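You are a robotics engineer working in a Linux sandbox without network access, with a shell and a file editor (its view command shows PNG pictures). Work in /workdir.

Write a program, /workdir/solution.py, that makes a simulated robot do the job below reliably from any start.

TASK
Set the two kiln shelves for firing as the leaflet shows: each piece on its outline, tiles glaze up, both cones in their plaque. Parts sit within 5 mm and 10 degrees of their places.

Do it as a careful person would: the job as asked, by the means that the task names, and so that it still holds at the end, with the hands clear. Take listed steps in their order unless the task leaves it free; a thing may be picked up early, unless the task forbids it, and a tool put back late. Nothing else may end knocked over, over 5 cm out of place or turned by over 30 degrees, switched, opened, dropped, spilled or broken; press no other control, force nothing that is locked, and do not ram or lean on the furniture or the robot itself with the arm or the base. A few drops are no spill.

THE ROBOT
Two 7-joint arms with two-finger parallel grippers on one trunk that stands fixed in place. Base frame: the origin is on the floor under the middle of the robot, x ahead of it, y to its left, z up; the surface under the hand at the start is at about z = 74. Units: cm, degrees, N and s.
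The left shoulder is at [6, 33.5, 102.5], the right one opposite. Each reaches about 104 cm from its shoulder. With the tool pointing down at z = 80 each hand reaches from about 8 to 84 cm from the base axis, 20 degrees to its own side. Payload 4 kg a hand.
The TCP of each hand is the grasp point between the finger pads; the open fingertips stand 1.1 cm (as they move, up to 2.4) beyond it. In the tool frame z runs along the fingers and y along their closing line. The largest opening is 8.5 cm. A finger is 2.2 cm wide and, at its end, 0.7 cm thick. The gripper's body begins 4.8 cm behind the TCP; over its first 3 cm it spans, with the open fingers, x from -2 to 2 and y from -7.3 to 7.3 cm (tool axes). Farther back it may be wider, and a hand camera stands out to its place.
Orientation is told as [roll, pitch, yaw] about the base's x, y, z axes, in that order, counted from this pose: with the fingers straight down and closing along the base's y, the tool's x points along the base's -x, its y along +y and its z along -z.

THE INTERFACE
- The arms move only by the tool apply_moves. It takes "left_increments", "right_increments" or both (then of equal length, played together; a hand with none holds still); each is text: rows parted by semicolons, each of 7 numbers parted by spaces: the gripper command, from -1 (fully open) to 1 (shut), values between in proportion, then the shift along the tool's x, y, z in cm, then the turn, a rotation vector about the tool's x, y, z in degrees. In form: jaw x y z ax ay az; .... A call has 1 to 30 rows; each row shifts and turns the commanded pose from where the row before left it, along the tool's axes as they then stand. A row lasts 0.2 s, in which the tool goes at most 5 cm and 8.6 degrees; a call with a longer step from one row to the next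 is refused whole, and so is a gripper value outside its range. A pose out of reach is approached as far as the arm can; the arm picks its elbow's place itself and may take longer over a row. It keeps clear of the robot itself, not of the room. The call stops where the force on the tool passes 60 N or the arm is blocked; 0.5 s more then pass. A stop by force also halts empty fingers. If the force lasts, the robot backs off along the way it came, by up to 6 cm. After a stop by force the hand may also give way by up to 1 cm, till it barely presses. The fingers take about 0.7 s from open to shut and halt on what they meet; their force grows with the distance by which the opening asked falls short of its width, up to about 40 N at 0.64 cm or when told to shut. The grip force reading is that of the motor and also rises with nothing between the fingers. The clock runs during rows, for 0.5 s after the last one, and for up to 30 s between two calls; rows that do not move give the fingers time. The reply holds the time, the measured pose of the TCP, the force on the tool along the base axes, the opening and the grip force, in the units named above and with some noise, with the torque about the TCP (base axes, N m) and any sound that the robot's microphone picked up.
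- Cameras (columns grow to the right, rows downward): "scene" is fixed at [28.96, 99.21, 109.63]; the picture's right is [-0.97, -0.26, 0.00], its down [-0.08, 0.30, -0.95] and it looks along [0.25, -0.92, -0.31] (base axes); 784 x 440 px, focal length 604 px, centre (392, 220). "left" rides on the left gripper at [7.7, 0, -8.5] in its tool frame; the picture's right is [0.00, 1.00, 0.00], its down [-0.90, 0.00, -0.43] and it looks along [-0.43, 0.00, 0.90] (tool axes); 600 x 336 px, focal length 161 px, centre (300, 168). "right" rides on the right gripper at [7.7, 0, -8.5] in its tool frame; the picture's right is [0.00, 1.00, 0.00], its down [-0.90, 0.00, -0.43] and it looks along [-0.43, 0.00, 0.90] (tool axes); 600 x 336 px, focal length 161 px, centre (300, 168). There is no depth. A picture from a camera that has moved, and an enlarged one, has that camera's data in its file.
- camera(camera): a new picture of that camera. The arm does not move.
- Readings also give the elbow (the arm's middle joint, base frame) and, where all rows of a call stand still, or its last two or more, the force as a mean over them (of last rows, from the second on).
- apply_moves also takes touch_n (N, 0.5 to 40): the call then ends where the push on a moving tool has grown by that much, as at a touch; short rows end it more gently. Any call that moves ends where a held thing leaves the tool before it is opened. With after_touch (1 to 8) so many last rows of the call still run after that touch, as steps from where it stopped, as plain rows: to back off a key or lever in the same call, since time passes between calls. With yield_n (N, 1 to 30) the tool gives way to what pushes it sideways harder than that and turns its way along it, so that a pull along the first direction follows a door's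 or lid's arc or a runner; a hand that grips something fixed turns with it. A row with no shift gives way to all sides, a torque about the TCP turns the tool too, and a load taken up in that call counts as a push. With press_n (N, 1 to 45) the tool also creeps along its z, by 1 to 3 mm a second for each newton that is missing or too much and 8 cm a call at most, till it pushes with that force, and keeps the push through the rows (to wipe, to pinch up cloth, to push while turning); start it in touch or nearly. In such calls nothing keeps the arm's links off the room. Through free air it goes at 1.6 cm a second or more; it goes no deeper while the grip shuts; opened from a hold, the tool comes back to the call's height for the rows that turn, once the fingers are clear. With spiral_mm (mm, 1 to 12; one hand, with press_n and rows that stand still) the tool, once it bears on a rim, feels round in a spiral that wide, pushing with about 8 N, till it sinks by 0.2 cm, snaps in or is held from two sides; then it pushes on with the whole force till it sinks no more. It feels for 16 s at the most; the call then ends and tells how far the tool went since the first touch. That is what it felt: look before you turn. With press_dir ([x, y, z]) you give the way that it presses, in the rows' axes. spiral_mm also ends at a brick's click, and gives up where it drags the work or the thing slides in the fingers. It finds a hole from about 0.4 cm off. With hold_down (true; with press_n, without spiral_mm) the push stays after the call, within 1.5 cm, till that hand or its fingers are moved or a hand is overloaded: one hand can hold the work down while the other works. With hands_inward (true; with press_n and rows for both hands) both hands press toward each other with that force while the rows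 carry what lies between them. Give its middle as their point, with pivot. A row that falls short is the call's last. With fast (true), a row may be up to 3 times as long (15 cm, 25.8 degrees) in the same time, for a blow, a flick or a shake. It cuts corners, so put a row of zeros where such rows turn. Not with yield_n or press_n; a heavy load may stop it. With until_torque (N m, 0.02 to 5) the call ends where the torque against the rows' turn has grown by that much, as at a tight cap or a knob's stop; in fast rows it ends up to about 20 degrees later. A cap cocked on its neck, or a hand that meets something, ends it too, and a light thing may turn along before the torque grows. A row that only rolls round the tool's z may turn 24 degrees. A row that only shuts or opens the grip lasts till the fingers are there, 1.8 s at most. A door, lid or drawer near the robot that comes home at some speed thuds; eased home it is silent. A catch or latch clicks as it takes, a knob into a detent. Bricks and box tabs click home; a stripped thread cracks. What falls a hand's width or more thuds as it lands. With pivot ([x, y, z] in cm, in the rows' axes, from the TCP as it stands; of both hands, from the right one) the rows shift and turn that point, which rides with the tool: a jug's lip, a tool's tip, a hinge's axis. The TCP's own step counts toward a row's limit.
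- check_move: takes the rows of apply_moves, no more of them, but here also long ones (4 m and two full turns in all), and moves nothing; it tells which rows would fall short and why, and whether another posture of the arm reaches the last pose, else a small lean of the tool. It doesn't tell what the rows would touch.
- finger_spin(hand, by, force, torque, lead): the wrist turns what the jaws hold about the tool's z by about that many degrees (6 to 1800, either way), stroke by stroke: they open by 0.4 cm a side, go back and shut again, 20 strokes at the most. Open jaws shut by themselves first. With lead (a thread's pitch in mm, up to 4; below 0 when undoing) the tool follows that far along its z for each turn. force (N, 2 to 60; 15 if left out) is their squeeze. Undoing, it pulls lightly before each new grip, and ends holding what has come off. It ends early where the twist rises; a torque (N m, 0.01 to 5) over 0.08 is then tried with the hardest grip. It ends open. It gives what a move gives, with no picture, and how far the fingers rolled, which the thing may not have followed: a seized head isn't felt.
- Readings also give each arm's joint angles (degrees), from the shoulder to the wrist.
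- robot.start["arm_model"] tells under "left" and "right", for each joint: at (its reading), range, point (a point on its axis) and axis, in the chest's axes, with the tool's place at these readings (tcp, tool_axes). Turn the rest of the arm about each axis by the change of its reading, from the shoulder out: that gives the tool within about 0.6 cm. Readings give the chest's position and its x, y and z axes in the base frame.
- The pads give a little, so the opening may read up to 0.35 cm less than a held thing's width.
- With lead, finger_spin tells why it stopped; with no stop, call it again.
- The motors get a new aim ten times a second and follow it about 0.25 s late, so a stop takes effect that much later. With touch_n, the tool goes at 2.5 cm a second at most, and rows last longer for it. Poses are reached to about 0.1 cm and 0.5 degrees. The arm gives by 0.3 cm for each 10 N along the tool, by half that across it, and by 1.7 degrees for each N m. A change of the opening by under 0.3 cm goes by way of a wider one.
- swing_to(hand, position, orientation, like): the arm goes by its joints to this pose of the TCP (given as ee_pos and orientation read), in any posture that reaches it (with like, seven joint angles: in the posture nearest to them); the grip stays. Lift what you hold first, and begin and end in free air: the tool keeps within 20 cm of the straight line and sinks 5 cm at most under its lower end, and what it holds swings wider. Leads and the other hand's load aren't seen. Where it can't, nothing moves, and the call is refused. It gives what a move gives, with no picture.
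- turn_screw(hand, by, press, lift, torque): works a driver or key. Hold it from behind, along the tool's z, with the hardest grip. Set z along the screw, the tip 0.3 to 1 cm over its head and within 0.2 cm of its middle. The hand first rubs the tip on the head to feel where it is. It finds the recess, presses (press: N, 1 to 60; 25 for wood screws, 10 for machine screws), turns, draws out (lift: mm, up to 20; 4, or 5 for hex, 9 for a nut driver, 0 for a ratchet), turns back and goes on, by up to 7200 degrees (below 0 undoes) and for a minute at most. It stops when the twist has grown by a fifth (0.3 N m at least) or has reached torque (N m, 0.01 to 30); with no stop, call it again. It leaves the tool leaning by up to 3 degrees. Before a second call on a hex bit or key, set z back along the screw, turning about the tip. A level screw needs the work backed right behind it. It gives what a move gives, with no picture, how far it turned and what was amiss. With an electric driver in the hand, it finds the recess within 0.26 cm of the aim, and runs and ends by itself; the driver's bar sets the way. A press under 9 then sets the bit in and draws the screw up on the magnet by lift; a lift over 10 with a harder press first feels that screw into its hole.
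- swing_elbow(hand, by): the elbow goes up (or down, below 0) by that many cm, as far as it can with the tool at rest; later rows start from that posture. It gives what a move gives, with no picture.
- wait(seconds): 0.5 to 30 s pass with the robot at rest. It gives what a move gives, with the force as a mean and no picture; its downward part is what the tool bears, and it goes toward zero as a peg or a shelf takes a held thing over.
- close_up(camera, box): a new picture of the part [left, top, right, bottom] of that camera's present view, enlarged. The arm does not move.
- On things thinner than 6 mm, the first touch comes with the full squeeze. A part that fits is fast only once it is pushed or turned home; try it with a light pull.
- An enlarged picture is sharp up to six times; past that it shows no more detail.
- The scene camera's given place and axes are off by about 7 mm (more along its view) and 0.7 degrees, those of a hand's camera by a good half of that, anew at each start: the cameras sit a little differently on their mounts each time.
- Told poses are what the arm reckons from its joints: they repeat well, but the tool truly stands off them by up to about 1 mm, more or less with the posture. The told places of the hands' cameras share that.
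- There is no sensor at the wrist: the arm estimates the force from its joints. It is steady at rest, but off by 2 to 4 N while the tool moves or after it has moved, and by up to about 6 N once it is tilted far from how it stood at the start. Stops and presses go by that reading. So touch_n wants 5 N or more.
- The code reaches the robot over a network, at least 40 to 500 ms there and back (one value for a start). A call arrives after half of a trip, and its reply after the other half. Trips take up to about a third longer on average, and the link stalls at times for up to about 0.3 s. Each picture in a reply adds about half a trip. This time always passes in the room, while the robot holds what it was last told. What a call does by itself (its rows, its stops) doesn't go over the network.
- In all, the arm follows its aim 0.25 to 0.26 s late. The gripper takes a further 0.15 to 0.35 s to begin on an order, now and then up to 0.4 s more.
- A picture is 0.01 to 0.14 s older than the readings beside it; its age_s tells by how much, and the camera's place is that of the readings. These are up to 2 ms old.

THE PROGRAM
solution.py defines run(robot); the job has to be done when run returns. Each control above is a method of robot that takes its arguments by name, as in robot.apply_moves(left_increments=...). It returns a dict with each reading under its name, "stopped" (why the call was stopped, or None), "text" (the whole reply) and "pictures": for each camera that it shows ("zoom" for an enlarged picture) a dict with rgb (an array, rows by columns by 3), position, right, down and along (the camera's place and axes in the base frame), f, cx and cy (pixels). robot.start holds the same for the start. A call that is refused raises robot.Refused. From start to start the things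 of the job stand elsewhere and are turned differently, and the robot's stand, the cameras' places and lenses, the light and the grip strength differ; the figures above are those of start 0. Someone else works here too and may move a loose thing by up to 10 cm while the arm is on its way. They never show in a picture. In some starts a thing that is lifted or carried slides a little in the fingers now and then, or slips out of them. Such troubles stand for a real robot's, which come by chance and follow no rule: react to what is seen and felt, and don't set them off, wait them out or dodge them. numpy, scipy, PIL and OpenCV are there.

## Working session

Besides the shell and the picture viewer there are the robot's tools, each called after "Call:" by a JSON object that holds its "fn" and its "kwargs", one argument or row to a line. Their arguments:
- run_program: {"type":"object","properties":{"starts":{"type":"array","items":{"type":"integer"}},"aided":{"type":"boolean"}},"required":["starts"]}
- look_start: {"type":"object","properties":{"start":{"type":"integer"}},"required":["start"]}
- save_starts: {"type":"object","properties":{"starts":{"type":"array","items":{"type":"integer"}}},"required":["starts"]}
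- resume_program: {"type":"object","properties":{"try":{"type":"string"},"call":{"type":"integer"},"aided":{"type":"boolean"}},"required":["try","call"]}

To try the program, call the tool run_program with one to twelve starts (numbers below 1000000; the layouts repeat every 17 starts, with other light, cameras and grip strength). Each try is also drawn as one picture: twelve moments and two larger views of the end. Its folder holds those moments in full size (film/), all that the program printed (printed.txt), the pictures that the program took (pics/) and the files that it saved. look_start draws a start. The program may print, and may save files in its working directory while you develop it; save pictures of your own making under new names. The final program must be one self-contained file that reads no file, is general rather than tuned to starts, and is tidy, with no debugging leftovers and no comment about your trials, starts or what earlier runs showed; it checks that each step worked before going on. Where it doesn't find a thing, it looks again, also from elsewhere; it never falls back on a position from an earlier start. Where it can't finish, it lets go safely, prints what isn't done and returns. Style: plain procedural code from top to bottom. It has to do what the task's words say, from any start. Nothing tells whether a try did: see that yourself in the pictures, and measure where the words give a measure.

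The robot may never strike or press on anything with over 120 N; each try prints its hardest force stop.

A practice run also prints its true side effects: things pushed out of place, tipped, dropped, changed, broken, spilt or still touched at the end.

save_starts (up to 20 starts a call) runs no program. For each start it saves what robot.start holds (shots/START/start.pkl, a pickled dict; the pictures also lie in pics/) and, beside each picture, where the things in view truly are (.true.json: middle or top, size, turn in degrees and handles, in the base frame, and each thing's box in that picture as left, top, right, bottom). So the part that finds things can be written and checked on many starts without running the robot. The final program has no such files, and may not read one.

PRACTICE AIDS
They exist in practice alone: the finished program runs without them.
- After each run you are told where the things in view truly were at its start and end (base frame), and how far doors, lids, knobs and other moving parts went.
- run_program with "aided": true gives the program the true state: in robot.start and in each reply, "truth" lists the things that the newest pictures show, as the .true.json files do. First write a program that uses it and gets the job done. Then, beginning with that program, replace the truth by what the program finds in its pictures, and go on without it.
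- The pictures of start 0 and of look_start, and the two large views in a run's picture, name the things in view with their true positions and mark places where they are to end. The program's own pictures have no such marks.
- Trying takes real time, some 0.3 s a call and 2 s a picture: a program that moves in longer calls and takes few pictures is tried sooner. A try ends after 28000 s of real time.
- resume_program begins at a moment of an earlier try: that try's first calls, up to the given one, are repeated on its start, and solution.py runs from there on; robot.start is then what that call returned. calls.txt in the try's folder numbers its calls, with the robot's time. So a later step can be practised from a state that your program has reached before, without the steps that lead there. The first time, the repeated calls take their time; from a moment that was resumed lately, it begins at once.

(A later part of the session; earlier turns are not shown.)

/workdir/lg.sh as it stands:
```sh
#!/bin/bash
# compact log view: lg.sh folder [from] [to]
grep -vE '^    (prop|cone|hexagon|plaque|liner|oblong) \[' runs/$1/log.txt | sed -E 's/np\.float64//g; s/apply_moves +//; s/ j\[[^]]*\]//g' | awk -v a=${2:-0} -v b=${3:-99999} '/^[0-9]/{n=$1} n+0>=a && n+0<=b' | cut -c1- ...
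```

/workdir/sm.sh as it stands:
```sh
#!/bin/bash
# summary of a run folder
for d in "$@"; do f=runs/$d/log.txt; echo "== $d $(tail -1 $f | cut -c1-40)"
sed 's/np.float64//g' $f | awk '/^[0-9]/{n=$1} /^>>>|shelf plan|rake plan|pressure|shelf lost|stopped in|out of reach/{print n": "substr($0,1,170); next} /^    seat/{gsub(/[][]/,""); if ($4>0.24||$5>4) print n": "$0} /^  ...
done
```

Call:
{"fn": "run_program", "kwargs": {
  "starts": [28,29,30,31,32,33,36,40]
}}

```text
start 28: the program ran to its end; ended at 635 s after 369 calls; force stops 0; side effects: none; picture: runs/029_start28/film.png
truly, at the start (base frame, cm): bottom shelf middle [58.3, -15.0, 75.1], turned -90.0 degrees; upper shelf middle [55.6, 23.8, 78.2], turned -89.0 degrees; small hexagon middle [68.1, -52.1, 74.5], turned -2.0 degrees; small hexagon middle [53.6, -37.5, 74.5], turned -18.0 degrees; small hexagon middle [82.0, -30.7, 74.5], turned -4.0 degrees; small hexagon middle [46.5, -50.7, 74.5], turned 41.0 degrees; small hexagon middle [41.0, -35.7, 74.5], turned -114.0 degrees; small hexagon middle [56.0, -56.4, 74.5], turned -128.0 degrees; small hexagon middle [68.0, -42.5, 74.5], turned -65.0 degrees; small hexagon middle [91.6, -34.9, 74.5], turned 10.0 degrees; shelf prop middle [43.6, -2.0, 76.5], turned -1.0 degrees; shelf prop middle [75.5, -21.2, 76.5], turned 148.0 degrees; shelf prop middle [78.0, 24.7, 76.5], turned 165.0 degrees; shelf prop middle [53.4, 3.7, 76.5], turned 154.0 degrees; small oblong middle [67.5, 17.3, 74.5], turned 165.0 degrees; short liner middle [69.6, 7.0, 74.5], turned 16.0 degrees
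truly, at the end (base frame, cm): bottom shelf middle [58.3, -15.0, 75.1], turned -90.0 degrees; upper shelf middle [58.4, -14.9, 82.0], turned -91.0 degrees; small hexagon middle [51.7, -9.2, 76.7], turned -30.0 degrees; small hexagon middle [51.6, -20.7, 76.7], turned 30.0 degrees; small hexagon middle [58.3, -20.7, 76.7], turned 150.0 degrees; small hexagon middle [65.0, -9.2, 76.7], turned -90.0 degrees; small hexagon middle [65.0, -20.7, 76.7], turned -30.0 degrees; shelf prop middle [52.7, -26.7, 78.7], turned 180.0 degrees; shelf prop middle [63.9, -26.7, 78.7], turned 90.0 degrees; shelf prop middle [52.7, -3.2, 78.7], turned 89.0 degrees; small oblong middle [54.7, -23.4, 83.3], turned 90.0 degrees; short liner middle [54.3, -6.6, 83.3], turned -91.0 degrees; witness cone middle [55.3, -14.9, 86.4], turned -91.0 degrees; small oblong middle [62.1, -6.6, 83.3], turned -91.0 degrees; short liner middle [62.4, -23.3, 83.3], turned -91.0 degrees; witness cone middle [60.9, -15.0, 86.4], turned -91.0 degrees
Both shelves are set.

start 29: the program ran to its end; ended at 778 s after 429 calls; force stops 0; side effects: none; picture: runs/029_start29/film.png
truly, at the start (base frame, cm): bottom shelf middle [50.6, -25.4, 75.1], turned 30.0 degrees; upper shelf middle [51.1, 12.6, 78.2], turned -90.0 degrees; small hexagon middle [60.8, -52.9, 74.5], turned 47.0 degrees; small hexagon middle [87.9, -42.5, 74.5], turned 163.0 degrees; small hexagon middle [74.6, -53.2, 74.5], turned -129.0 degrees; small hexagon middle [45.4, -58.5, 74.5], turned -179.0 degrees; small hexagon middle [57.1, -64.8, 74.5], turned 16.0 degrees; small hexagon middle [43.2, -48.9, 74.5], turned -9.0 degrees; small hexagon middle [69.1, -64.5, 74.5], turned -1.0 degrees; small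 hexagon middle [76.2, -41.0, 74.5], turned 0.0 degrees; shelf prop middle [89.8, -31.4, 76.5], turned -85.0 degrees; shelf prop middle [62.1, 18.7, 76.5], turned 145.0 degrees; shelf prop middle [72.4, -12.5, 76.5], turned 6.0 degrees; shelf prop middle [63.6, -1.1, 76.5], turned 13.0 degrees; small oblong middle [85.1, 26.5, 74.5], turned 70.0 degrees; short liner middle [70.2, 6.9, 74.5], turned -38.0 degrees
truly, at the end (base frame, cm): bottom shelf middle [50.6, -25.4, 75.1], turned 30.0 degrees; upper shelf middle [50.7, -25.6, 82.0], turned -150.0 degrees; small hexagon middle [52.3, -28.4, 76.7], turned 29.0 degrees; small hexagon middle [48.9, -34.0, 76.7], turned 90.0 degrees; small hexagon middle [59.0, -28.4, 76.7], turned -151.0 degrees; small hexagon middle [42.3, -22.4, 76.7], turned -31.0 degrees; small hexagon middle [52.3, -16.7, 76.7], turned 89.0 degrees; shelf prop middle [43.1, -36.1, 78.7], turned -150.0 degrees; shelf prop middle [37.6, -26.3, 78.7], turned -150.0 degrees; shelf prop middle [63.6, -24.5, 78.7], turned 30.0 degrees; small oblong middle [59.8, -24.6, 83.3], turned -150.0 degrees; short liner middle [55.9, -17.7, 83.3], turned 29.0 degrees; witness cone middle [49.2, -22.8, 86.4], turned 29.0 degrees; small oblong middle [41.8, -26.5, 83.3], turned -150.0 degrees; short liner middle [45.6, -33.3, 83.3], turned -150.0 degrees; witness cone middle [51.9, -27.7, 86.4], turned 29.0 degrees
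Both shelves are set.

start 30: the program ran to its end; ended at 672 s after 399 calls; force stops 0; side effects: none; picture: runs/029_start30/film.png
truly, at the start (base frame, cm): bottom shelf middle [58.3, -5.0, 75.1], turned -90.0 degrees; upper shelf middle [55.2, 31.9, 78.2], turned -88.0 degrees; small hexagon middle [35.8, -7.9, 74.5], turned 44.0 degrees; small hexagon middle [61.3, -24.3, 74.5], turned 0.0 degrees; small hexagon middle [75.7, -37.6, 74.5], turned -39.0 degrees; small hexagon middle [45.4, -31.8, 74.5], turned 150.0 degrees; small hexagon middle [69.7, -26.2, 74.5], turned -114.0 degrees; small hexagon middle [84.6, -21.0, 74.5], turned 89.0 degrees; small hexagon middle [51.2, -44.2, 74.5], turned -37.0 degrees; small hexagon middle [75.5, -17.2, 74.5], turned -80.0 degrees; shelf prop middle [76.8, -4.1, 76.5], turned 106.0 degrees; shelf prop middle [75.9, 3.3, 76.5], turned -85.0 degrees; shelf prop middle [74.9, 41.6, 76.5], turned 142.0 degrees; shelf prop middle [56.8, 14.4, 76.5], turned 102.0 degrees; small oblong middle [40.4, 22.6, 74.5], turned -110.0 degrees; short liner middle [87.5, 38.8, 74.5], turned 124.0 degrees
truly, at the end (base frame, cm): bottom shelf middle [58.3, -5.0, 75.1], turned -90.0 degrees; upper shelf middle [58.3, -5.0, 82.0], turned -90.0 degrees; small hexagon middle [51.6, -10.8, 76.7], turned -30.0 degrees; small hexagon middle [58.3, 0.9, 76.7], turned -30.0 degrees; small hexagon middle [51.5, 0.8, 76.7], turned -30.0 degrees; shelf prop middle [64.0, 6.9, 78.7], turned -90.0 degrees; shelf prop middle [52.7, -16.9, 78.7], turned 90.0 degrees; shelf prop middle [52.8, 6.9, 78.7], turned 180.0 degrees; small oblong middle [54.7, -13.3, 83.3], turned -90.0 degrees; short liner middle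 [85.0, 45.2, 74.5], turned 159.0 degrees; witness cone middle [39.4, 36.3, 77.1], turned 81.0 degrees; small oblong middle [61.8, 3.3, 83.3], turned -90.0 degrees; short liner middle [54.1, 3.3, 83.3], turned 90.0 degrees; witness cone middle [66.7, 27.2, 77.1], turned -32.0 degrees; cone plaque middle [58.3, -5.1, 83.4], turned 90.0 degrees; insulator bead middle [50.8, -70.0, 75.0], turned -93.0 degrees
The liner slipped out of the fingers; looking for it.
Not done. Not in place: liner, cone, cone.

start 31: the program ran to its end; ended at 684 s after 387 calls; force stops 0; side effects: none; picture: runs/029_start31/film.png
truly, at the start (base frame, cm): bottom shelf middle [57.3, -16.6, 75.1], turned -91.0 degrees; upper shelf middle [58.8, 23.8, 78.2], turned -87.0 degrees; small hexagon middle [38.7, -22.7, 74.5], turned -68.0 degrees; small hexagon middle [32.6, -33.3, 74.5], turned 57.0 degrees; small hexagon middle [88.1, -30.8, 74.5], turned 95.0 degrees; small hexagon middle [45.7, -42.8, 74.5], turned -9.0 degrees; small hexagon middle [52.8, -54.9, 74.5], turned -173.0 degrees; small hexagon middle [78.6, -46.7, 74.5], turned -74.0 degrees; small hexagon middle [75.2, -29.2, 74.5], turned -108.0 degrees; small hexagon middle [56.6, -36.8, 74.5], turned -13.0 degrees; shelf prop middle [67.5, -43.8, 76.5], turned 4.0 degrees; shelf prop middle [39.6, -6.7, 76.5], turned 15.0 degrees; shelf prop middle [75.3, -19.7, 76.5], turned -3.0 degrees; shelf prop middle [72.7, -5.3, 76.5], turned 134.0 degrees; small oblong middle [64.5, 5.6, 74.5], turned -96.0 degrees; short liner middle [72.7, 18.6, 74.5], turned -97.0 degrees
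truly, at the end (base frame, cm): bottom shelf middle [57.3, -16.6, 75.1], turned -91.0 degrees; upper shelf middle [57.4, -16.6, 82.0], turned -91.0 degrees; small hexagon middle [57.4, -10.7, 76.7], turned 29.0 degrees; small hexagon middle [50.5, -22.3, 76.7], turned 89.0 degrees; small hexagon middle [63.9, -22.5, 76.7], turned 89.0 degrees; small hexagon middle [57.2, -22.5, 76.7], turned -31.0 degrees; small hexagon middle [64.2, -11.0, 76.7], turned -31.0 degrees; small hexagon middle [50.7, -10.6, 76.7], turned -151.0 degrees; small hexagon middle [53.9, -16.6, 76.7], turned 28.0 degrees; shelf prop middle [51.4, -28.3, 78.7], turned -1.0 degrees; shelf prop middle [52.0, -4.7, 78.7], turned -1.0 degrees; shelf prop middle [62.7, -28.5, 78.7], turned -1.0 degrees; small oblong middle [61.3, -8.5, 83.3], turned -91.0 degrees; short liner middle [61.4, -24.9, 83.3], turned -91.0 degrees; witness cone middle [60.0, -16.7, 86.4], turned 89.0 degrees; small oblong middle [53.7, -24.7, 83.3], turned 89.0 degrees
The hexagon was not where the fingers closed; looking again.
The hexagon slipped out of the fingers; looking for it.
The oblong slipped out of the fingers; looking for it.
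Both shelves are set.

start 32: the program ran to its end; ended at 616 s after 368 calls; force stops 0; side effects: none; picture: runs/029_start32/film.png
truly, at the start (base frame, cm): bottom shelf middle [58.3, -25.0, 75.1], turned -90.0 degrees; upper shelf middle [51.7, 13.5, 78.2], turned -75.0 degrees; small hexagon middle [36.7, -26.5, 74.5], turned -44.0 degrees; small hexagon middle [59.9, -54.9, 74.5], turned -75.0 degrees; small hexagon middle [60.4, -46.2, 74.5], turned -73.0 degrees; small hexagon middle [44.4, -64.3, 74.5], turned 164.0 degrees; small hexagon middle [36.2, -40.8, 74.5], turned 57.0 degrees; small hexagon middle [50.4, -48.4, 74.5], turned -166.0 degrees; small hexagon middle [73.6, -42.0, 74.5], turned -86.0 degrees; small hexagon middle [89.4, -43.0, 74.5], turned -61.0 degrees; shelf prop middle [35.5, -13.2, 76.5], turned -108.0 degrees; shelf prop middle [60.1, -5.6, 76.5], turned -125.0 degrees; shelf prop middle [73.3, -10.2, 76.5], turned -109.0 degrees; shelf prop middle [73.2, 28.5, 76.5], turned 54.0 degrees; small oblong middle [68.7, 3.4, 74.5], turned 31.0 degrees; short liner middle [70.5, 15.8, 74.5], turned -136.0 degrees
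truly, at the end (base frame, cm): bottom shelf middle [58.3, -25.0, 75.1], turned -90.0 degrees; upper shelf middle [58.4, -25.0, 82.0], turned -90.0 degrees; small hexagon middle [51.6, -19.0, 76.7], turned -90.0 degrees; small hexagon middle [51.6, -30.7, 76.7], turned 90.0 degrees; small hexagon middle [65.1, -19.1, 76.7], turned -30.0 degrees; small hexagon middle [65.1, -30.8, 76.7], turned 30.0 degrees; shelf prop middle [52.8, -13.1, 78.7], turned -180.0 degrees; shelf prop middle [52.8, -36.7, 78.7], turned -90.0 degrees; shelf prop middle [64.0, -36.8, 78.7], turned -90.0 degrees; small oblong middle [62.1, -16.7, 83.3], turned 89.0 degrees; short liner middle [54.2, -16.7, 83.3], turned 90.0 degrees; witness cone middle [55.5, -25.0, 86.4], turned -90.0 degrees; small oblong middle [54.6, -33.2, 83.3], turned 90.0 degrees; short liner middle [62.6, -33.2, 83.3], turned 90.0 degrees; witness cone middle [61.2, -24.9, 86.4], turned -91.0 degrees; cone plaque middle [58.3, -25.0, 83.4], turned -90.0 degrees
Both shelves are set.

start 33: the program ran to its end; ended at 629 s after 365 calls; force stops 0; side effects: none; picture: runs/029_start33/film.png
truly, at the start (base frame, cm): bottom shelf middle [46.7, -20.9, 75.1], turned 131.0 degrees; upper shelf middle [53.9, 9.2, 78.2], turned -88.0 degrees; small hexagon middle [51.0, -47.2, 74.5], turned -77.0 degrees; small hexagon middle [39.6, -50.9, 74.5], turned 28.0 degrees; small hexagon middle [69.6, -45.6, 74.5], turned -54.0 degrees; small hexagon middle [47.1, -59.6, 74.5], turned -94.0 degrees; small hexagon middle [58.1, -58.6, 74.5], turned -115.0 degrees; small hexagon middle [70.9, -55.4, 74.5], turned -88.0 degrees; small hexagon middle [74.8, -35.8, 74.5], turned -56.0 degrees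; small hexagon middle [82.0, -48.5, 74.5], turned 38.0 degrees; shelf prop middle [85.8, -39.9, 76.5], turned -17.0 degrees; shelf prop middle [74.6, -8.7, 76.5], turned 21.0 degrees; shelf prop middle [74.0, -20.6, 76.5], turned -147.0 degrees; shelf prop middle [67.7, 5.0, 76.5], turned 149.0 degrees; small oblong middle [30.2, 20.5, 74.5], turned 1.0 degrees; short liner middle [77.5, 21.4, 74.5], turned -155.0 degrees
truly, at the end (base frame, cm): bottom shelf middle [46.7, -20.9, 75.1], turned 131.0 degrees; upper shelf middle [46.7, -20.9, 82.0], turned -49.0 degrees; small hexagon middle [44.2, -23.1, 76.7], turned -50.0 degrees; small hexagon middle [37.9, -20.9, 76.7], turned -49.0 degrees; small hexagon middle [45.4, -29.6, 76.7], turned 11.0 degrees; small hexagon middle [48.0, -12.2, 76.7], turned 10.0 degrees; small hexagon middle [55.7, -20.9, 76.7], turned 71.0 degrees; shelf prop middle [58.7, -26.3, 78.7], turned -49.0 degrees; shelf prop middle [50.1, -33.5, 78.7], turned -49.0 degrees; shelf prop middle [34.9, -15.7, 78.7], turned 131.0 degrees; small oblong middle [49.4, -29.5, 83.3], turned -50.0 degrees; short liner middle [38.2, -17.3, 83.3], turned 131.0 degrees; witness cone middle [48.7, -19.4, 86.4], turned -50.0 degrees; small oblong middle [44.0, -12.4, 83.3], turned -49.0 degrees; short liner middle [55.3, -24.5, 83.3], turned -50.0 degrees; witness cone middle [44.4, -23.1, 86.4], turned -50.0 degrees
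Both shelves are set.

start 36: the program ran to its end; ended at 980 s after 400 calls; force stops 0; side effects: none; picture: runs/029_start36/film.png
truly, at the start (base frame, cm): bottom shelf middle [51.4, -5.8, 75.1], turned 2.0 degrees; upper shelf middle [51.0, 33.5, 78.2], turned -83.0 degrees; small hexagon middle [51.7, -27.2, 74.5], turned 0.0 degrees; small hexagon middle [61.2, -44.5, 74.5], turned -150.0 degrees; small hexagon middle [41.6, -25.5, 74.5], turned -4.0 degrees; small hexagon middle [49.1, -38.9, 74.5], turned -39.0 degrees; small hexagon middle [85.3, -37.5, 74.5], turned 17.0 degrees; small hexagon middle [63.1, -28.4, 74.5], turned -97.0 degrees; small hexagon middle [86.4, -15.5, 74.5], turned -98.0 degrees; small hexagon middle [76.5, -25.7, 74.5], turned -87.0 degrees; shelf prop middle [71.8, 2.2, 76.5], turned -114.0 degrees; shelf prop middle [61.8, 11.8, 76.5], turned 133.0 degrees; shelf prop middle [71.5, -13.9, 76.5], turned 158.0 degrees; shelf prop middle [42.8, 12.5, 76.5], turned 125.0 degrees; small oblong middle [67.0, 22.6, 74.5], turned 126.0 degrees; short liner middle [76.3, 28.6, 74.5], turned -89.0 degrees
truly, at the end (base frame, cm): bottom shelf middle [51.4, -5.8, 75.1], turned 2.0 degrees; upper shelf middle [51.5, -5.8, 82.0], turned 3.0 degrees; small hexagon middle [51.3, -2.4, 76.7], turned 2.0 degrees; small hexagon middle [59.1, -0.3, 76.7], turned -88.0 degrees; small hexagon middle [57.2, -5.6, 76.7], turned 2.0 degrees; small hexagon middle [45.6, -6.0, 76.7], turned -58.0 degrees; small hexagon middle [46.0, -12.7, 76.7], turned -58.0 degrees; small hexagon middle [51.6, -9.2, 76.7], turned -58.0 degrees; small hexagon middle [45.5, 0.6, 76.7], turned 2.0 degrees; small hexagon middle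 [57.4, -12.4, 76.7], turned -178.0 degrees; shelf prop middle [39.8, -11.7, 78.7], turned -178.0 degrees; shelf prop middle [63.0, 0.4, 78.7], turned -178.0 degrees; shelf prop middle [39.4, -0.6, 78.7], turned -178.0 degrees; small oblong middle [51.5, 8.2, 74.5], turned -174.0 degrees; short liner middle [59.7, -1.1, 83.3], turned 2.0 degrees; witness cone middle [48.5, 54.3, 77.1], turned 104.0 degrees
The hexagon was not where the fingers closed; looking again.
The oblong slipped out of the fingers; looking for it.
The oblong slipped out of the fingers; looking for it.
Not done. Not in place: hexagon, hexagon, oblong, oblong, cone, cone.

start 40: the program ran to its end; ended at 645 s after 364 calls; force stops 0; side effects: none; picture: runs/029_start40/film.png
truly, at the start (base frame, cm): bottom shelf middle [58.3, -20.0, 75.1], turned -90.0 degrees; upper shelf middle [56.0, 19.8, 78.2], turned -87.0 degrees; small hexagon middle [39.0, -26.3, 74.5], turned -37.0 degrees; small hexagon middle [64.9, -41.0, 74.5], turned -105.0 degrees; small hexagon middle [39.6, -36.7, 74.5], turned 49.0 degrees; small hexagon middle [53.9, -55.1, 74.5], turned -46.0 degrees; small hexagon middle [39.0, -47.2, 74.5], turned -124.0 degrees; small hexagon middle [79.8, -46.0, 74.5], turned 93.0 degrees; small hexagon middle [88.4, -33.8, 74.5], turned -172.0 degrees; small hexagon middle [74.7, -27.1, 74.5], turned 55.0 degrees; shelf prop middle [70.0, -51.4, 76.5], turned -179.0 degrees; shelf prop middle [74.4, -5.6, 76.5], turned 64.0 degrees; shelf prop middle [54.0, 1.3, 76.5], turned 175.0 degrees; shelf prop middle [71.8, 0.4, 76.5], turned -91.0 degrees; small oblong middle [72.0, 21.1, 74.5], turned 8.0 degrees; short liner middle [74.2, 8.7, 74.5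], turned -80.0 degrees
truly, at the end (base frame, cm): bottom shelf middle [58.3, -20.0, 75.1], turned -90.0 degrees; upper shelf middle [58.3, -20.0, 82.0], turned -89.0 degrees; small hexagon middle [51.6, -14.2, 76.7], turned -150.0 degrees; small hexagon middle [51.6, -25.8, 76.7], turned -30.0 degrees; small hexagon middle [65.0, -25.8, 76.7], turned 150.0 degrees; small hexagon middle [65.0, -14.2, 76.7], turned 90.0 degrees; shelf prop middle [64.0, -31.9, 78.7], turned 0.0 degrees; shelf prop middle [52.7, -31.9, 78.7], turned -90.0 degrees; small oblong middle [54.9, -28.5, 83.3], turned -90.0 degrees; short liner middle [54.1, -11.8, 83.3], turned -89.0 degrees; witness cone middle [55.8, -20.4, 86.4], turned 91.0 degrees; small oblong middle [61.9, -11.7, 83.3], turned 91.0 degrees; short liner middle [62.6, -28.3, 83.3], turned 91.0 degrees; witness cone middle [61.3, -20.2, 86.4], turned 92.0 degrees; cone plaque middle [58.5, -20.3, 83.4], turned -89.0 degrees; insulator bead middle [50.8, -85.0, 75.0], turned -93.0 degrees
The hexagon was not where the fingers closed; looking again.
Both shelves are set.
```

```bash
cd /workdir; ./sm.sh 029_start30 029_start31 029_start36 029_start40 029_start29
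```

```text
== 029_start30 real 826.0356447696686 cpu 39.069582747
215:     seat prop 3 0.31 0.06
221:     inspect hexagon 6 0.54 False 0.09 0.03
221:   shelf plan 0.72s ((0, 0, -1, 1), (4.5), (35.2), [(0, 5, [15.1, 0.0, -0.0, 0.0, -12.0, 0.0], []), (180, 5, [-15.1, 0.0, -0.0, -0.0, 12.0, 0.0], [])])
228:   shelf plan 0.77s ((0, 0, 1, 1), (12.2), (35.4), [(0, 5, [15.3, -0.0, 0.7, 180.0, 12.0, 0.0], []), (180, 5, [-15.1, 0.0, -0.0, -0.0, 12.0, 0.0], [])])
240:     pressure 16.86655019537698 every row is in reach
290: 290 apply_moves  483.6 left n26 [83.95, 42.04, 93.34] [0.2, 44.9, 124.1] gap 0.75 F[-1.5, -1.2, -0.8] j[-26, 72, -22, 21, -23, 78, 80] stopped in row 6 (left hand): the h
290: >>> The liner slipped out of the fingers; looking for it.
399: >>> Not done. Not in place: liner, cone, cone.
== 029_start31 real 860.0226435661316 cpu 39.543632701
42: >>> The hexagon was not where the fingers closed; looking again.
108: 108 apply_moves  202.5 right n12 [53.57, -12.85, 81.96] [-0.4, 11.7, 154.6] gap 3.88 F[-2.1, 2.6, 2.3] j[46, 41, 28, 100, -16, 36, -39] stopped in row 11 (right hand): th
108: >>> The hexagon slipped out of the fingers; looking for it.
163:     lowered to  0.1  -0.02  0.26
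230:   shelf plan 0.75s ((0, 0, 1, 1), (14.3), (35.5), [(0, 5, [15.3, -0.0, 0.7, 180.0, 12.0, 0.0], []), (180, 5, [-15.3, 0.0, 0.7, -0.0, 12.0, 0.0], [])])
242:     pressure 16.16466820585177 every row is in reach
307: 307 apply_moves  528.1 left n9 [62.3, -2.93, 87.12] [0.3, 12.3, 86.1] gap 3.88 F[-1.4, -2.4, -0.1] j[24, 55, -8, 54, -6, 67, 68] stopped in row 7 (left hand): the held th
307: >>> The oblong slipped out of the fingers; looking for it.
362: 362 apply_moves  632.3 left n5 [34.27, 3.28, 77.79] [0.0, 12.0, 59.7] gap 2.80 F[-1.2, 1.2, 1.8] j[25, 39, -18, 115, -2, 26, 83] stopped in row 5 (left hand): the force o
387: >>> Both shelves are set.
== 029_start36 real 1174.1350405216217 cpu 163.70077205
47: >>> The hexagon was not where the fingers closed; looking again.
233:     inspect hexagon 5 0.53 False 0.17 0.47
233:   shelf plan 1.11s ((1, 0, 1, -1), (13.5), (19.4), [(0, 4, [15.2, -0.1, 0.3, 180.0, 12.0, -9.0], []), (180, 5, [-15.1, 0.0, 0.1, 180.0, -7.0, 0.0], [])])
244:     pressure 16.715527661921065 every row is in reach
314: 314 apply_moves  674.0 left n14 [48.74, 3.35, 88.5] [0.5, 0.0, 168.6] gap 3.86 F[-2.2, -1.3, 0.1] j[40, 37, 9, 85, -7, 58, -18] stopped in row 12 (left hand): the held th
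314: >>> The oblong slipped out of the fingers; looking for it.
323: 323 apply_moves  693.8 left n16 [50.03, 10.6, 88.46] [0.1, 0.1, 167.9] gap 3.86 F[-2.2, -2.0, 0.8] j[33, 34, 10, 91, -7, 55, -9] stopped in row 12 (left hand): the held t
323: >>> The oblong slipped out of the fingers; looking for it.
326:   rake plan 4.33s ('left', [44.8, 8.1, 76.7, 3.6, -5.0, 0.0], [6.4, 2.8, 0.0], (1.5), (1.5), (2.1), ['oblong'])
326:   rake plan 4.23s ('left', [44.8, 8.1, 76.7, 3.6, -5.0, 0.0], [6.4, 2.8, 0.0], (1.5), (1.5), (2.1), ['oblong'])
326:   rake plan 4.43s ('left', [44.8, 8.1, 76.7, 3.6, -5.0, 0.0], [6.4, 2.8, 0.0], (1.5), (1.5), (2.1), ['oblong'])
326:   rake plan 4.57s ('left', [44.8, 8.1, 76.7, 3.6, -5.0, 0.0], [6.4, 2.8, 0.0], (1.5), (1.5), (2.1), ['oblong'])
343:   rake plan 4.44s ('left', [44.8, 8.1, 76.7, 3.6, -5.0, 0.0], [6.4, 2.8, 0.0], (1.5), (1.5), (2.1), ['oblong'])
343:   rake plan 4.75s ('left', [44.8, 8.1, 76.7, 3.6, -5.0, 0.0], [6.4, 2.8, 0.0], (1.5), (1.5), (2.1), ['oblong'])
343:   rake plan 4.16s ('left', [44.8, 8.1, 76.7, 3.6, -5.0, 0.0], [6.4, 2.8, 0.0], (1.5), (1.5), (2.1), ['oblong'])
343:   rake plan 4.05s ('left', [44.8, 8.1, 76.7, 3.6, -5.0, 0.0], [6.4, 2.8, 0.0], (1.5), (1.5), (2.1), ['oblong'])
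361:   rake plan 4.34s ('left', [44.8, 8.1, 76.7, 3.6, -5.0, 0.0], [6.4, 2.8, 0.0], (1.5), (1.5), (2.1), ['oblong'])
361:   rake plan 4.29s ('left', [44.8, 8.1, 76.7, 3.6, -5.0, 0.0], [6.4, 2.8, 0.0], (1.5), (1.5), (2.1), ['oblong'])
361:   rake plan 4.63s ('left', [44.8, 8.1, 76.7, 3.6, -5.0, 0.0], [6.4, 2.8, 0.0], (1.5), (1.5), (2.1), ['oblong'])
361:   rake plan 4.36s ('left', [44.8, 8.1, 76.7, 3.6, -5.0, 0.0], [6.4, 2.8, 0.0], (1.5), (1.5), (2.1), ['oblong'])
380:   rake plan 4.76s ('left', [44.8, 8.1, 76.7, 3.6, -5.0, 0.0], [6.4, 2.8, 0.0], (1.5), (1.5), (2.1), ['oblong'])
380:   rake plan 5.17s ('left', [44.8, 8.1, 76.7, 3.6, -5.0, 0.0], [6.4, 2.8, 0.0], (1.5), (1.5), (2.1), ['oblong'])
380:   rake plan 4.78s ('left', [44.8, 8.1, 76.7, 3.6, -5.0, 0.0], [6.4, 2.8, 0.0], (1.5), (1.5), (2.1), ['oblong'])
380:   rake plan 4.81s ('left', [44.8, 8.1, 76.7, 3.6, -5.0, 0.0], [6.4, 2.8, 0.0], (1.5), (1.5), (2.1), ['oblong'])
399:   rake plan 4.71s ('left', [44.8, 8.1, 76.7, 3.6, -5.0, 0.0], [6.4, 2.8, 0.0], (1.5), (1.5), (2.1), ['oblong'])
399:   rake plan 4.54s ('left', [44.8, 8.1, 76.7, 3.6, -5.0, 0.0], [6.4, 2.8, 0.0], (1.5), (1.5), (2.1), ['oblong'])
399:   rake plan 5.32s ('left', [44.8, 8.1, 76.7, 3.6, -5.0, 0.0], [6.4, 2.8, 0.0], (1.5), (1.5), (2.1), ['oblong'])
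399:   rake plan 4.89s ('left', [44.8, 8.1, 76.7, 3.6, -5.0, 0.0], [6.4, 2.8, 0.0], (1.5), (1.5), (2.1), ['oblong'])
400: >>> Not done. Not in place: hexagon, hexagon, oblong, oblong, cone, cone.
== 029_start40 real 808.656507730484 cpu 37.612803662
126: >>> The hexagon was not where the fingers closed; looking again.
222:   shelf plan 0.96s ((0, 0, 1, 1), (3.7), (35.2), [(0, 5, [15.1, -0.0, -0.0, 180.0, 12.0, 0.0], []), (180, 5, [-15.1, 0.0, -0.0, -0.0, 12.0, 0.0], [])])
234:     pressure 18.169770516030212 every row is in reach
348: 348 apply_moves  618.0 left n5 [55.28, -20.4, 87.69] [0.1, 22.8, -179.0] gap 2.20 F[1.1, -0.1, 1.3] j[68, 60, 37, 51, -16, 61, -46] stopped in row 5 (left hand): the forc
348:     lowered to  0.08 -0.01  0.75
364: >>> Both shelves are set.
== 029_start29 real 978.3737349510193 cpu 49.7299957
196:   rake plan 0.11s ('right', [88.8, -31.5, 78.6, 21.1, 32.0, 0.0], [-7.0, -0.2, 0.0], (4.2), 1.8, (7.5), [])
200:   rake plan 0.12s ('right', [88.8, -31.5, 78.6, 19.0, 32.0, 0.0], [-7.0, -0.2, 0.0], (4.2), 1.8, (7.3), [])
231:   shelf plan 1.03s ((0, 90, 1, -1), (18.2), (22.6), [(90, 5, [0.0, 8.6, -0.0, -90.0, 12.0, -0.0], []), (270, 2.5, [-0.3, -8.7, 0.5, -90.0, -12.0, 19.0], [])])
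242:     pressure 20.21070923052146 every row is in reach
281:     in hand liner -0.51 -0.03  0.52  0.01  0.05 -0.03 0.93 1.43
322:   rake plan 0.12s ('left', [88.3, 25.4, 76.7, -20.1, 30.0, 0.0], [-6.6, 2.4, 0.0], (4.0), (4.0), (1.4), [])
326:   rake plan 0.13s ('left', [88.4, 25.4, 76.7, -20.1, 30.0, 0.0], [-6.6, 2.4, 0.0], (4.0), (4.0), (1.4), [])
428:     inspect plaque 0 0.56 False 0.35 0.88
428:     inspect liner 0 0.53 False 0.36 0.3 
428:     inspect liner 1 0.67 False 0.33 0.21
429: >>> Both shelves are set.
```

View /workdir/runs/029_start36/film.png

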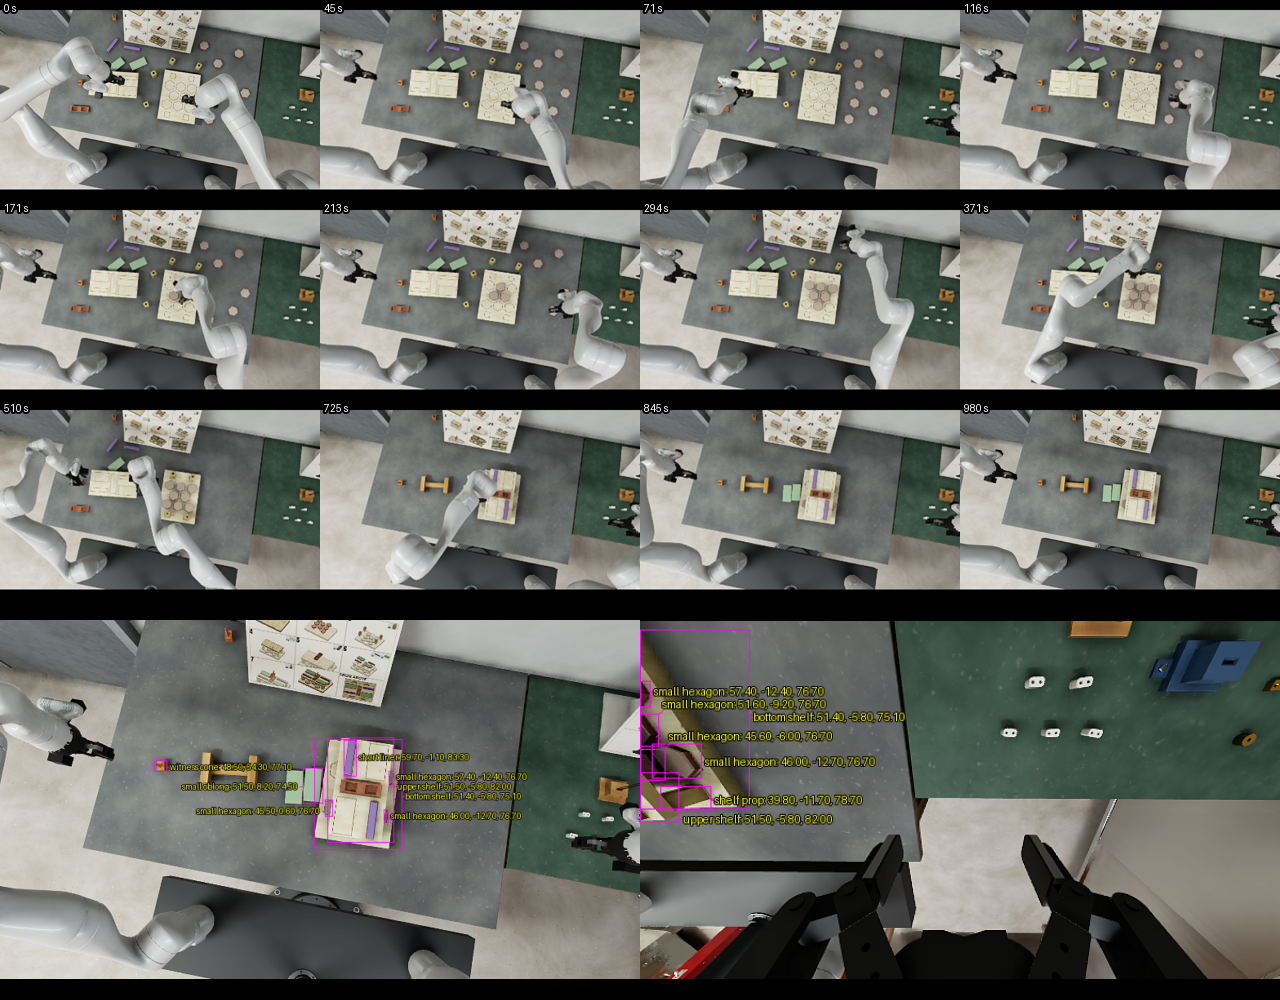

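```bash
cd /workdir && ./lg.sh 029_start36 306 330 260; echo; ./lg.sh 029_start30 283 300 260
```

```text
306 656.7 left n3 [59.59, -1.02, 91.97] [-0.1, -0.1, -177.1] gap 2.50 F[0.1, 0.9, -0.1]  
307 camera left   
    measure liner [59.63 -0.95 82.74] [0.1  0.08 0.9 ]
308 close_up left   
    measure liner [59.67 -1.   82.74] [0.07 0.35 0.95]
    measure upper shelf [51.53 -5.66 81.24] [0.03 0.17 0.89]
    seat liner 1 [0.12 0.26]
  plan 0.05s oblong 2 ('left', [67.0, 22.8, 74.0], [-0.0, -0.0, 2.3, 180.0, -0.0, 0.0], 1.4, [43.1, -2.4, 82.7], (4.6), [])
  plan 0.05s oblong 2 ('left', [67.0, 22.8, 74.0], [-0.0, -0.0, 2.3, 180.0, -0.0, 0.0], 1.4, [43.1, -2.4, 82.7], (4.6), [])
309 662.8 left n13 [66.98, 22.83, 82.78] [0.2, -0.3, 125.9] gap 6.47 F[0.5, 0.2, 1.4]  
310 camera left   
311 close_up left   
    measure oblong [67.05 22.73 73.96] [0.07 0.02 0.9 ]
  plan 0.03s oblong 1 ('left', [67.1, 22.7, 74.0], [-0.0, -0.0, 2.3, 180.0, -0.0, 0.0], 1.4, [43.1, -2.4, 82.7], (2.1), [])
312 668.7 left n6 [67.04, 22.71, 76.3] [0.2, -0.3, 125.9] gap 6.47 F[0.1, -0.3, 2.2]  
313 670.7 left n3 [67.03, 22.69, 76.32] [-0.2, -0.1, 125.9] gap 5.07 F[-0.3, -0.1, 1.1]  
314 674.0 left n14 [48.74, 3.35, 88.5] [0.5, 0.0, 168.6] gap 3.86 F[-2.2, -1.3, 0.1] stopped in row 12 (left hand): the held thing left the tool; the commanded pose is now the measured one ['heard: thud', 'stopped in row 12 (left hand): the held thing left the
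>>> The oblong slipped out of the fingers; looking for it.
315 676.0 left n3 [49.0, 3.68, 88.48] [0.2, 0.2, 168.7] gap 5.69 F[-1.5, -0.8, -0.2]  
316 677.5 left n3 [48.94, 3.67, 95.02] [0.3, 0.2, 168.8] gap 5.69 F[-1.1, -0.3, 1.2]  
317 camera left   
  plan 0.05s oblong 2 ('left', [63.6, 35.8, 74.0], [-0.0, -0.0, 2.3, 180.0, -0.0, 0.0], 1.4, [43.1, -2.4, 82.7], (5.2), [])
  plan 0.05s oblong 2 ('left', [63.6, 35.8, 74.0], [-0.0, -0.0, 2.3, 180.0, -0.0, 0.0], 1.4, [43.1, -2.4, 82.7], (5.2), [])
318 682.4 left n13 [63.66, 36.12, 82.85] [-0.2, -0.2, 140.4] gap 6.47 F[0.2, -0.1, 1.6]  
319 camera left   
    measure oblong [63.6  35.85 73.96] [0.05 0.11 0.98]
320 close_up left   
    measure oblong [63.63 35.84 73.96] [0.04 0.04 0.86]
  plan 0.03s oblong 1 ('left', [63.6, 35.8, 74.0], [-0.0, -0.0, 2.3, 180.0, -0.0, 0.0], 1.4, [43.1, -2.4, 82.7], (2.5), [])
321 688.4 left n6 [63.62, 35.98, 76.28] [-0.2, -0.2, 140.5] gap 6.47 F[-0.1, 0.0, 1.9]  
322 690.4 left n3 [63.65, 35.97, 76.36] [-0.1, -0.2, 140.5] gap 5.07 F[-0.1, -1.1, 1.8]  
323 693.8 left n16 [50.03, 10.6, 88.46] [0.1, 0.1, 167.9] gap 3.86 F[-2.2, -2.0, 0.8] stopped in row 12 (left hand): the held thing left the tool; the commanded pose is now the measured one ['heard: thud', 'stopped in row 12 (left hand): the held thing left th
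>>> The oblong slipped out of the fingers; looking for it.
324 695.8 left n3 [50.19, 10.77, 88.49] [-0.1, 0.2, 167.9] gap 5.69 F[-2.4, 0.2, 0.0]  
325 697.4 left n3 [50.2, 10.81, 95.04] [-0.1, 0.3, 167.9] gap 5.69 F[-1.3, -0.5, -0.2]  
326 camera left   
  plan 0.21s oblong 2 ('left', [49.8, 13.7, 74.0], [0.0, 0.0, 2.3, 0.0, -0.0, 0.0], 1.4, [43.1, -2.4, 82.7], (33.4), ['oblong'])
  plan 0.21s oblong 2 ('left', [49.8, 13.7, 74.0], [0.0, 0.0, 2.3, 0.0, -0.0, 0.0], 1.4, [43.1, -2.4, 82.7], (33.4), ['oblong'])
  plan 0.96s oblong 1 None
  rake plan 4.33s ('left', [44.8, 8.1, 76.7, 3.6, -5.0, 0.0], [6.4, 2.8, 0.0], (1.5), (1.5), (2.1), ['oblong'])
  plan 0.86s oblong 1 ('right', [49.8, 13.7, 74.0], [0.0, 0.0, 2.3, 0.0, -0.0, 0.0], 1.4, [34.0, 27.0, 74.0], (37.9), ['oblong'])
  plan 0.94s oblong 1 None
  rake plan 4.23s ('left', [44.8, 8.1, 76.7, 3.6, -5.0, 0.0], [6.4, 2.8, 0.0], (1.5), (1.5), (2.1), ['oblong'])
  plan 0.18s oblong 2 ('right', [49.8, 13.7, 74.0], [0.0, 0.0, 2.3, 0.0, -0.0, 0.0], 1.4, [60.0, -8.9, 82.7], (34.9), ['oblong'])
  plan 0.98s oblong 1 None
  rake plan 4.43s ('left', [44.8, 8.1, 76.7, 3.6, -5.0, 0.0], [6.4, 2.8, 0.0], (1.5), (1.5), (2.1), ['oblong'])
  plan 0.96s oblong 1 ('right', [49.8, 13.7, 74.0], [0.0, 0.0, 2.3, 0.0, -0.0, 0.0], 1.4, [34.0, 27.0, 74.0], (37.9), ['oblong'])
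  plan 0.96s oblong 1 None
  rake plan 4.57s ('left', [44.8, 8.1, 76.7, 3.6, -5.0, 0.0], [6.4, 2.8, 0.0], (1.5), (1.5), (2.1), ['oblong'])
327 725.0 left n9 [48.07, 5.13, 95.29] [-0.3, 5.0, -155.9] gap 8.50 F[-0.3, 0.0, 1.2]  
328 camera left   
329 728.6 left n9 [67.08, 5.08, 92.27] [0.2, 38.0, -155.8] gap 8.50 F[-0.5, 2.8, 0.2]  
330 camera left   

283 camera left   
    measure liner [54.09  3.3  82.73] [0.03 0.03 0.98]
284 close_up left   
    measure liner [53.99  3.27 82.73] [0.1  0.4  0.96]
    measure upper shelf [58.29 -4.96 81.23] [0.04 0.03 0.98]
    seat liner 0 [0.1  0.46]
  plan 0.05s liner 1 ('left', [87.5, 38.9, 74.0], [5.1, -0.0, 2.7, 180.0, 45.0, 0.0], 1.4, [62.5, -13.2, 82.7], (23.7), [])
  plan 0.05s oblong 2 ('left', [71.6, 18.6, 74.0], [-0.0, -0.0, 2.3, 180.0, -0.0, 0.0], 1.4, [61.9, 3.3, 82.7], (5.2), [])
  plan 0.05s liner 1 ('left', [87.5, 38.9, 74.0], [5.1, -0.0, 2.7, 180.0, 45.0, 0.0], 1.4, [62.5, -13.2, 82.7], (23.7), [])
285 475.0 left n16 [84.72, 42.96, 83.07] [0.6, 44.9, 124.7] gap 3.27 F[-0.5, 0.5, -1.4]  
286 camera left   
287 close_up left   
    measure liner [87.53 38.85 73.95] [0.04 0.03 1.  ]
  plan 0.05s liner 1 ('left', [87.5, 38.9, 74.0], [5.1, -0.0, 2.7, 180.0, 45.0, 0.0], 1.4, [62.5, -13.2, 82.7], (20.8), [])
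288 479.5 left n6 [84.69, 43.0, 76.63] [0.6, 44.9, 124.7] gap 3.27 F[-0.7, -0.4, -0.3]  
289 481.1 left n3 [84.69, 42.99, 76.63] [-0.1, 44.6, 124.2] gap 1.89 F[-1.1, 0.2, -0.4]  
290 483.6 left n26 [83.95, 42.04, 93.34] [0.2, 44.9, 124.1] gap 0.75 F[-1.5, -1.2, -0.8] stopped in row 6 (left hand): the held thing left the tool; the commanded pose is now the measured one ['stopped in row 6 (left hand): the held thing left the tool; the co
>>> The liner slipped out of the fingers; looking for it.
291 485.4 left n3 [83.98, 42.05, 93.42] [0.1, 44.9, 124.1] gap 2.55 F[-1.4, -1.5, -0.6]  
292 486.9 left n3 [83.83, 42.08, 99.9] [-0.1, 45.0, 124.1] gap 2.55 F[-0.8, -1.2, -0.2]  
293 camera left   
  plan 0.05s oblong 2 ('left', [71.6, 18.6, 74.0], [-0.0, -0.0, 2.3, 180.0, -0.0, 0.0], 1.4, [61.9, 3.3, 82.7], (5.4), [])
  plan 0.05s oblong 2 ('left', [71.6, 18.6, 74.0], [-0.0, -0.0, 2.3, 180.0, -0.0, 0.0], 1.4, [61.9, 3.3, 82.7], (5.4), [])
294 swing_elbow  488.2  
295 493.5 left n17 [71.59, 18.6, 82.73] [-0.2, 0.1, 89.4] gap 6.57 F[-1.5, -1.9, -1.9]  
296 camera left   
    measure oblong [71.62 18.69 73.95] [0.12 0.08 1.  ]
297 close_up left   
    measure oblong [71.64 18.64 73.95] [0.05 0.14 0.86]
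  plan 0.03s oblong 1 ('left', [71.6, 18.6, 74.0], [-0.0, -0.0, 2.3, 180.0, -0.0, 0.0], 1.4, [61.9, 3.3, 82.7], (2.8), [])
298 498.1 left n6 [71.63, 18.69, 76.3] [-0.2, 0.1, 89.4] gap 6.57 F[0.8, 0.0, -1.5]  
299 499.9 left n3 [71.65, 18.64, 76.24] [-0.1, 0.0, 89.4] gap 5.07 F[0.9, -0.3, -2.1]  
300 502.6 left n10 [61.88, 3.3, 86.83] [0.2, -0.2, 89.9] gap 5.07 F[0.4, -0.1, -2.7]  
```

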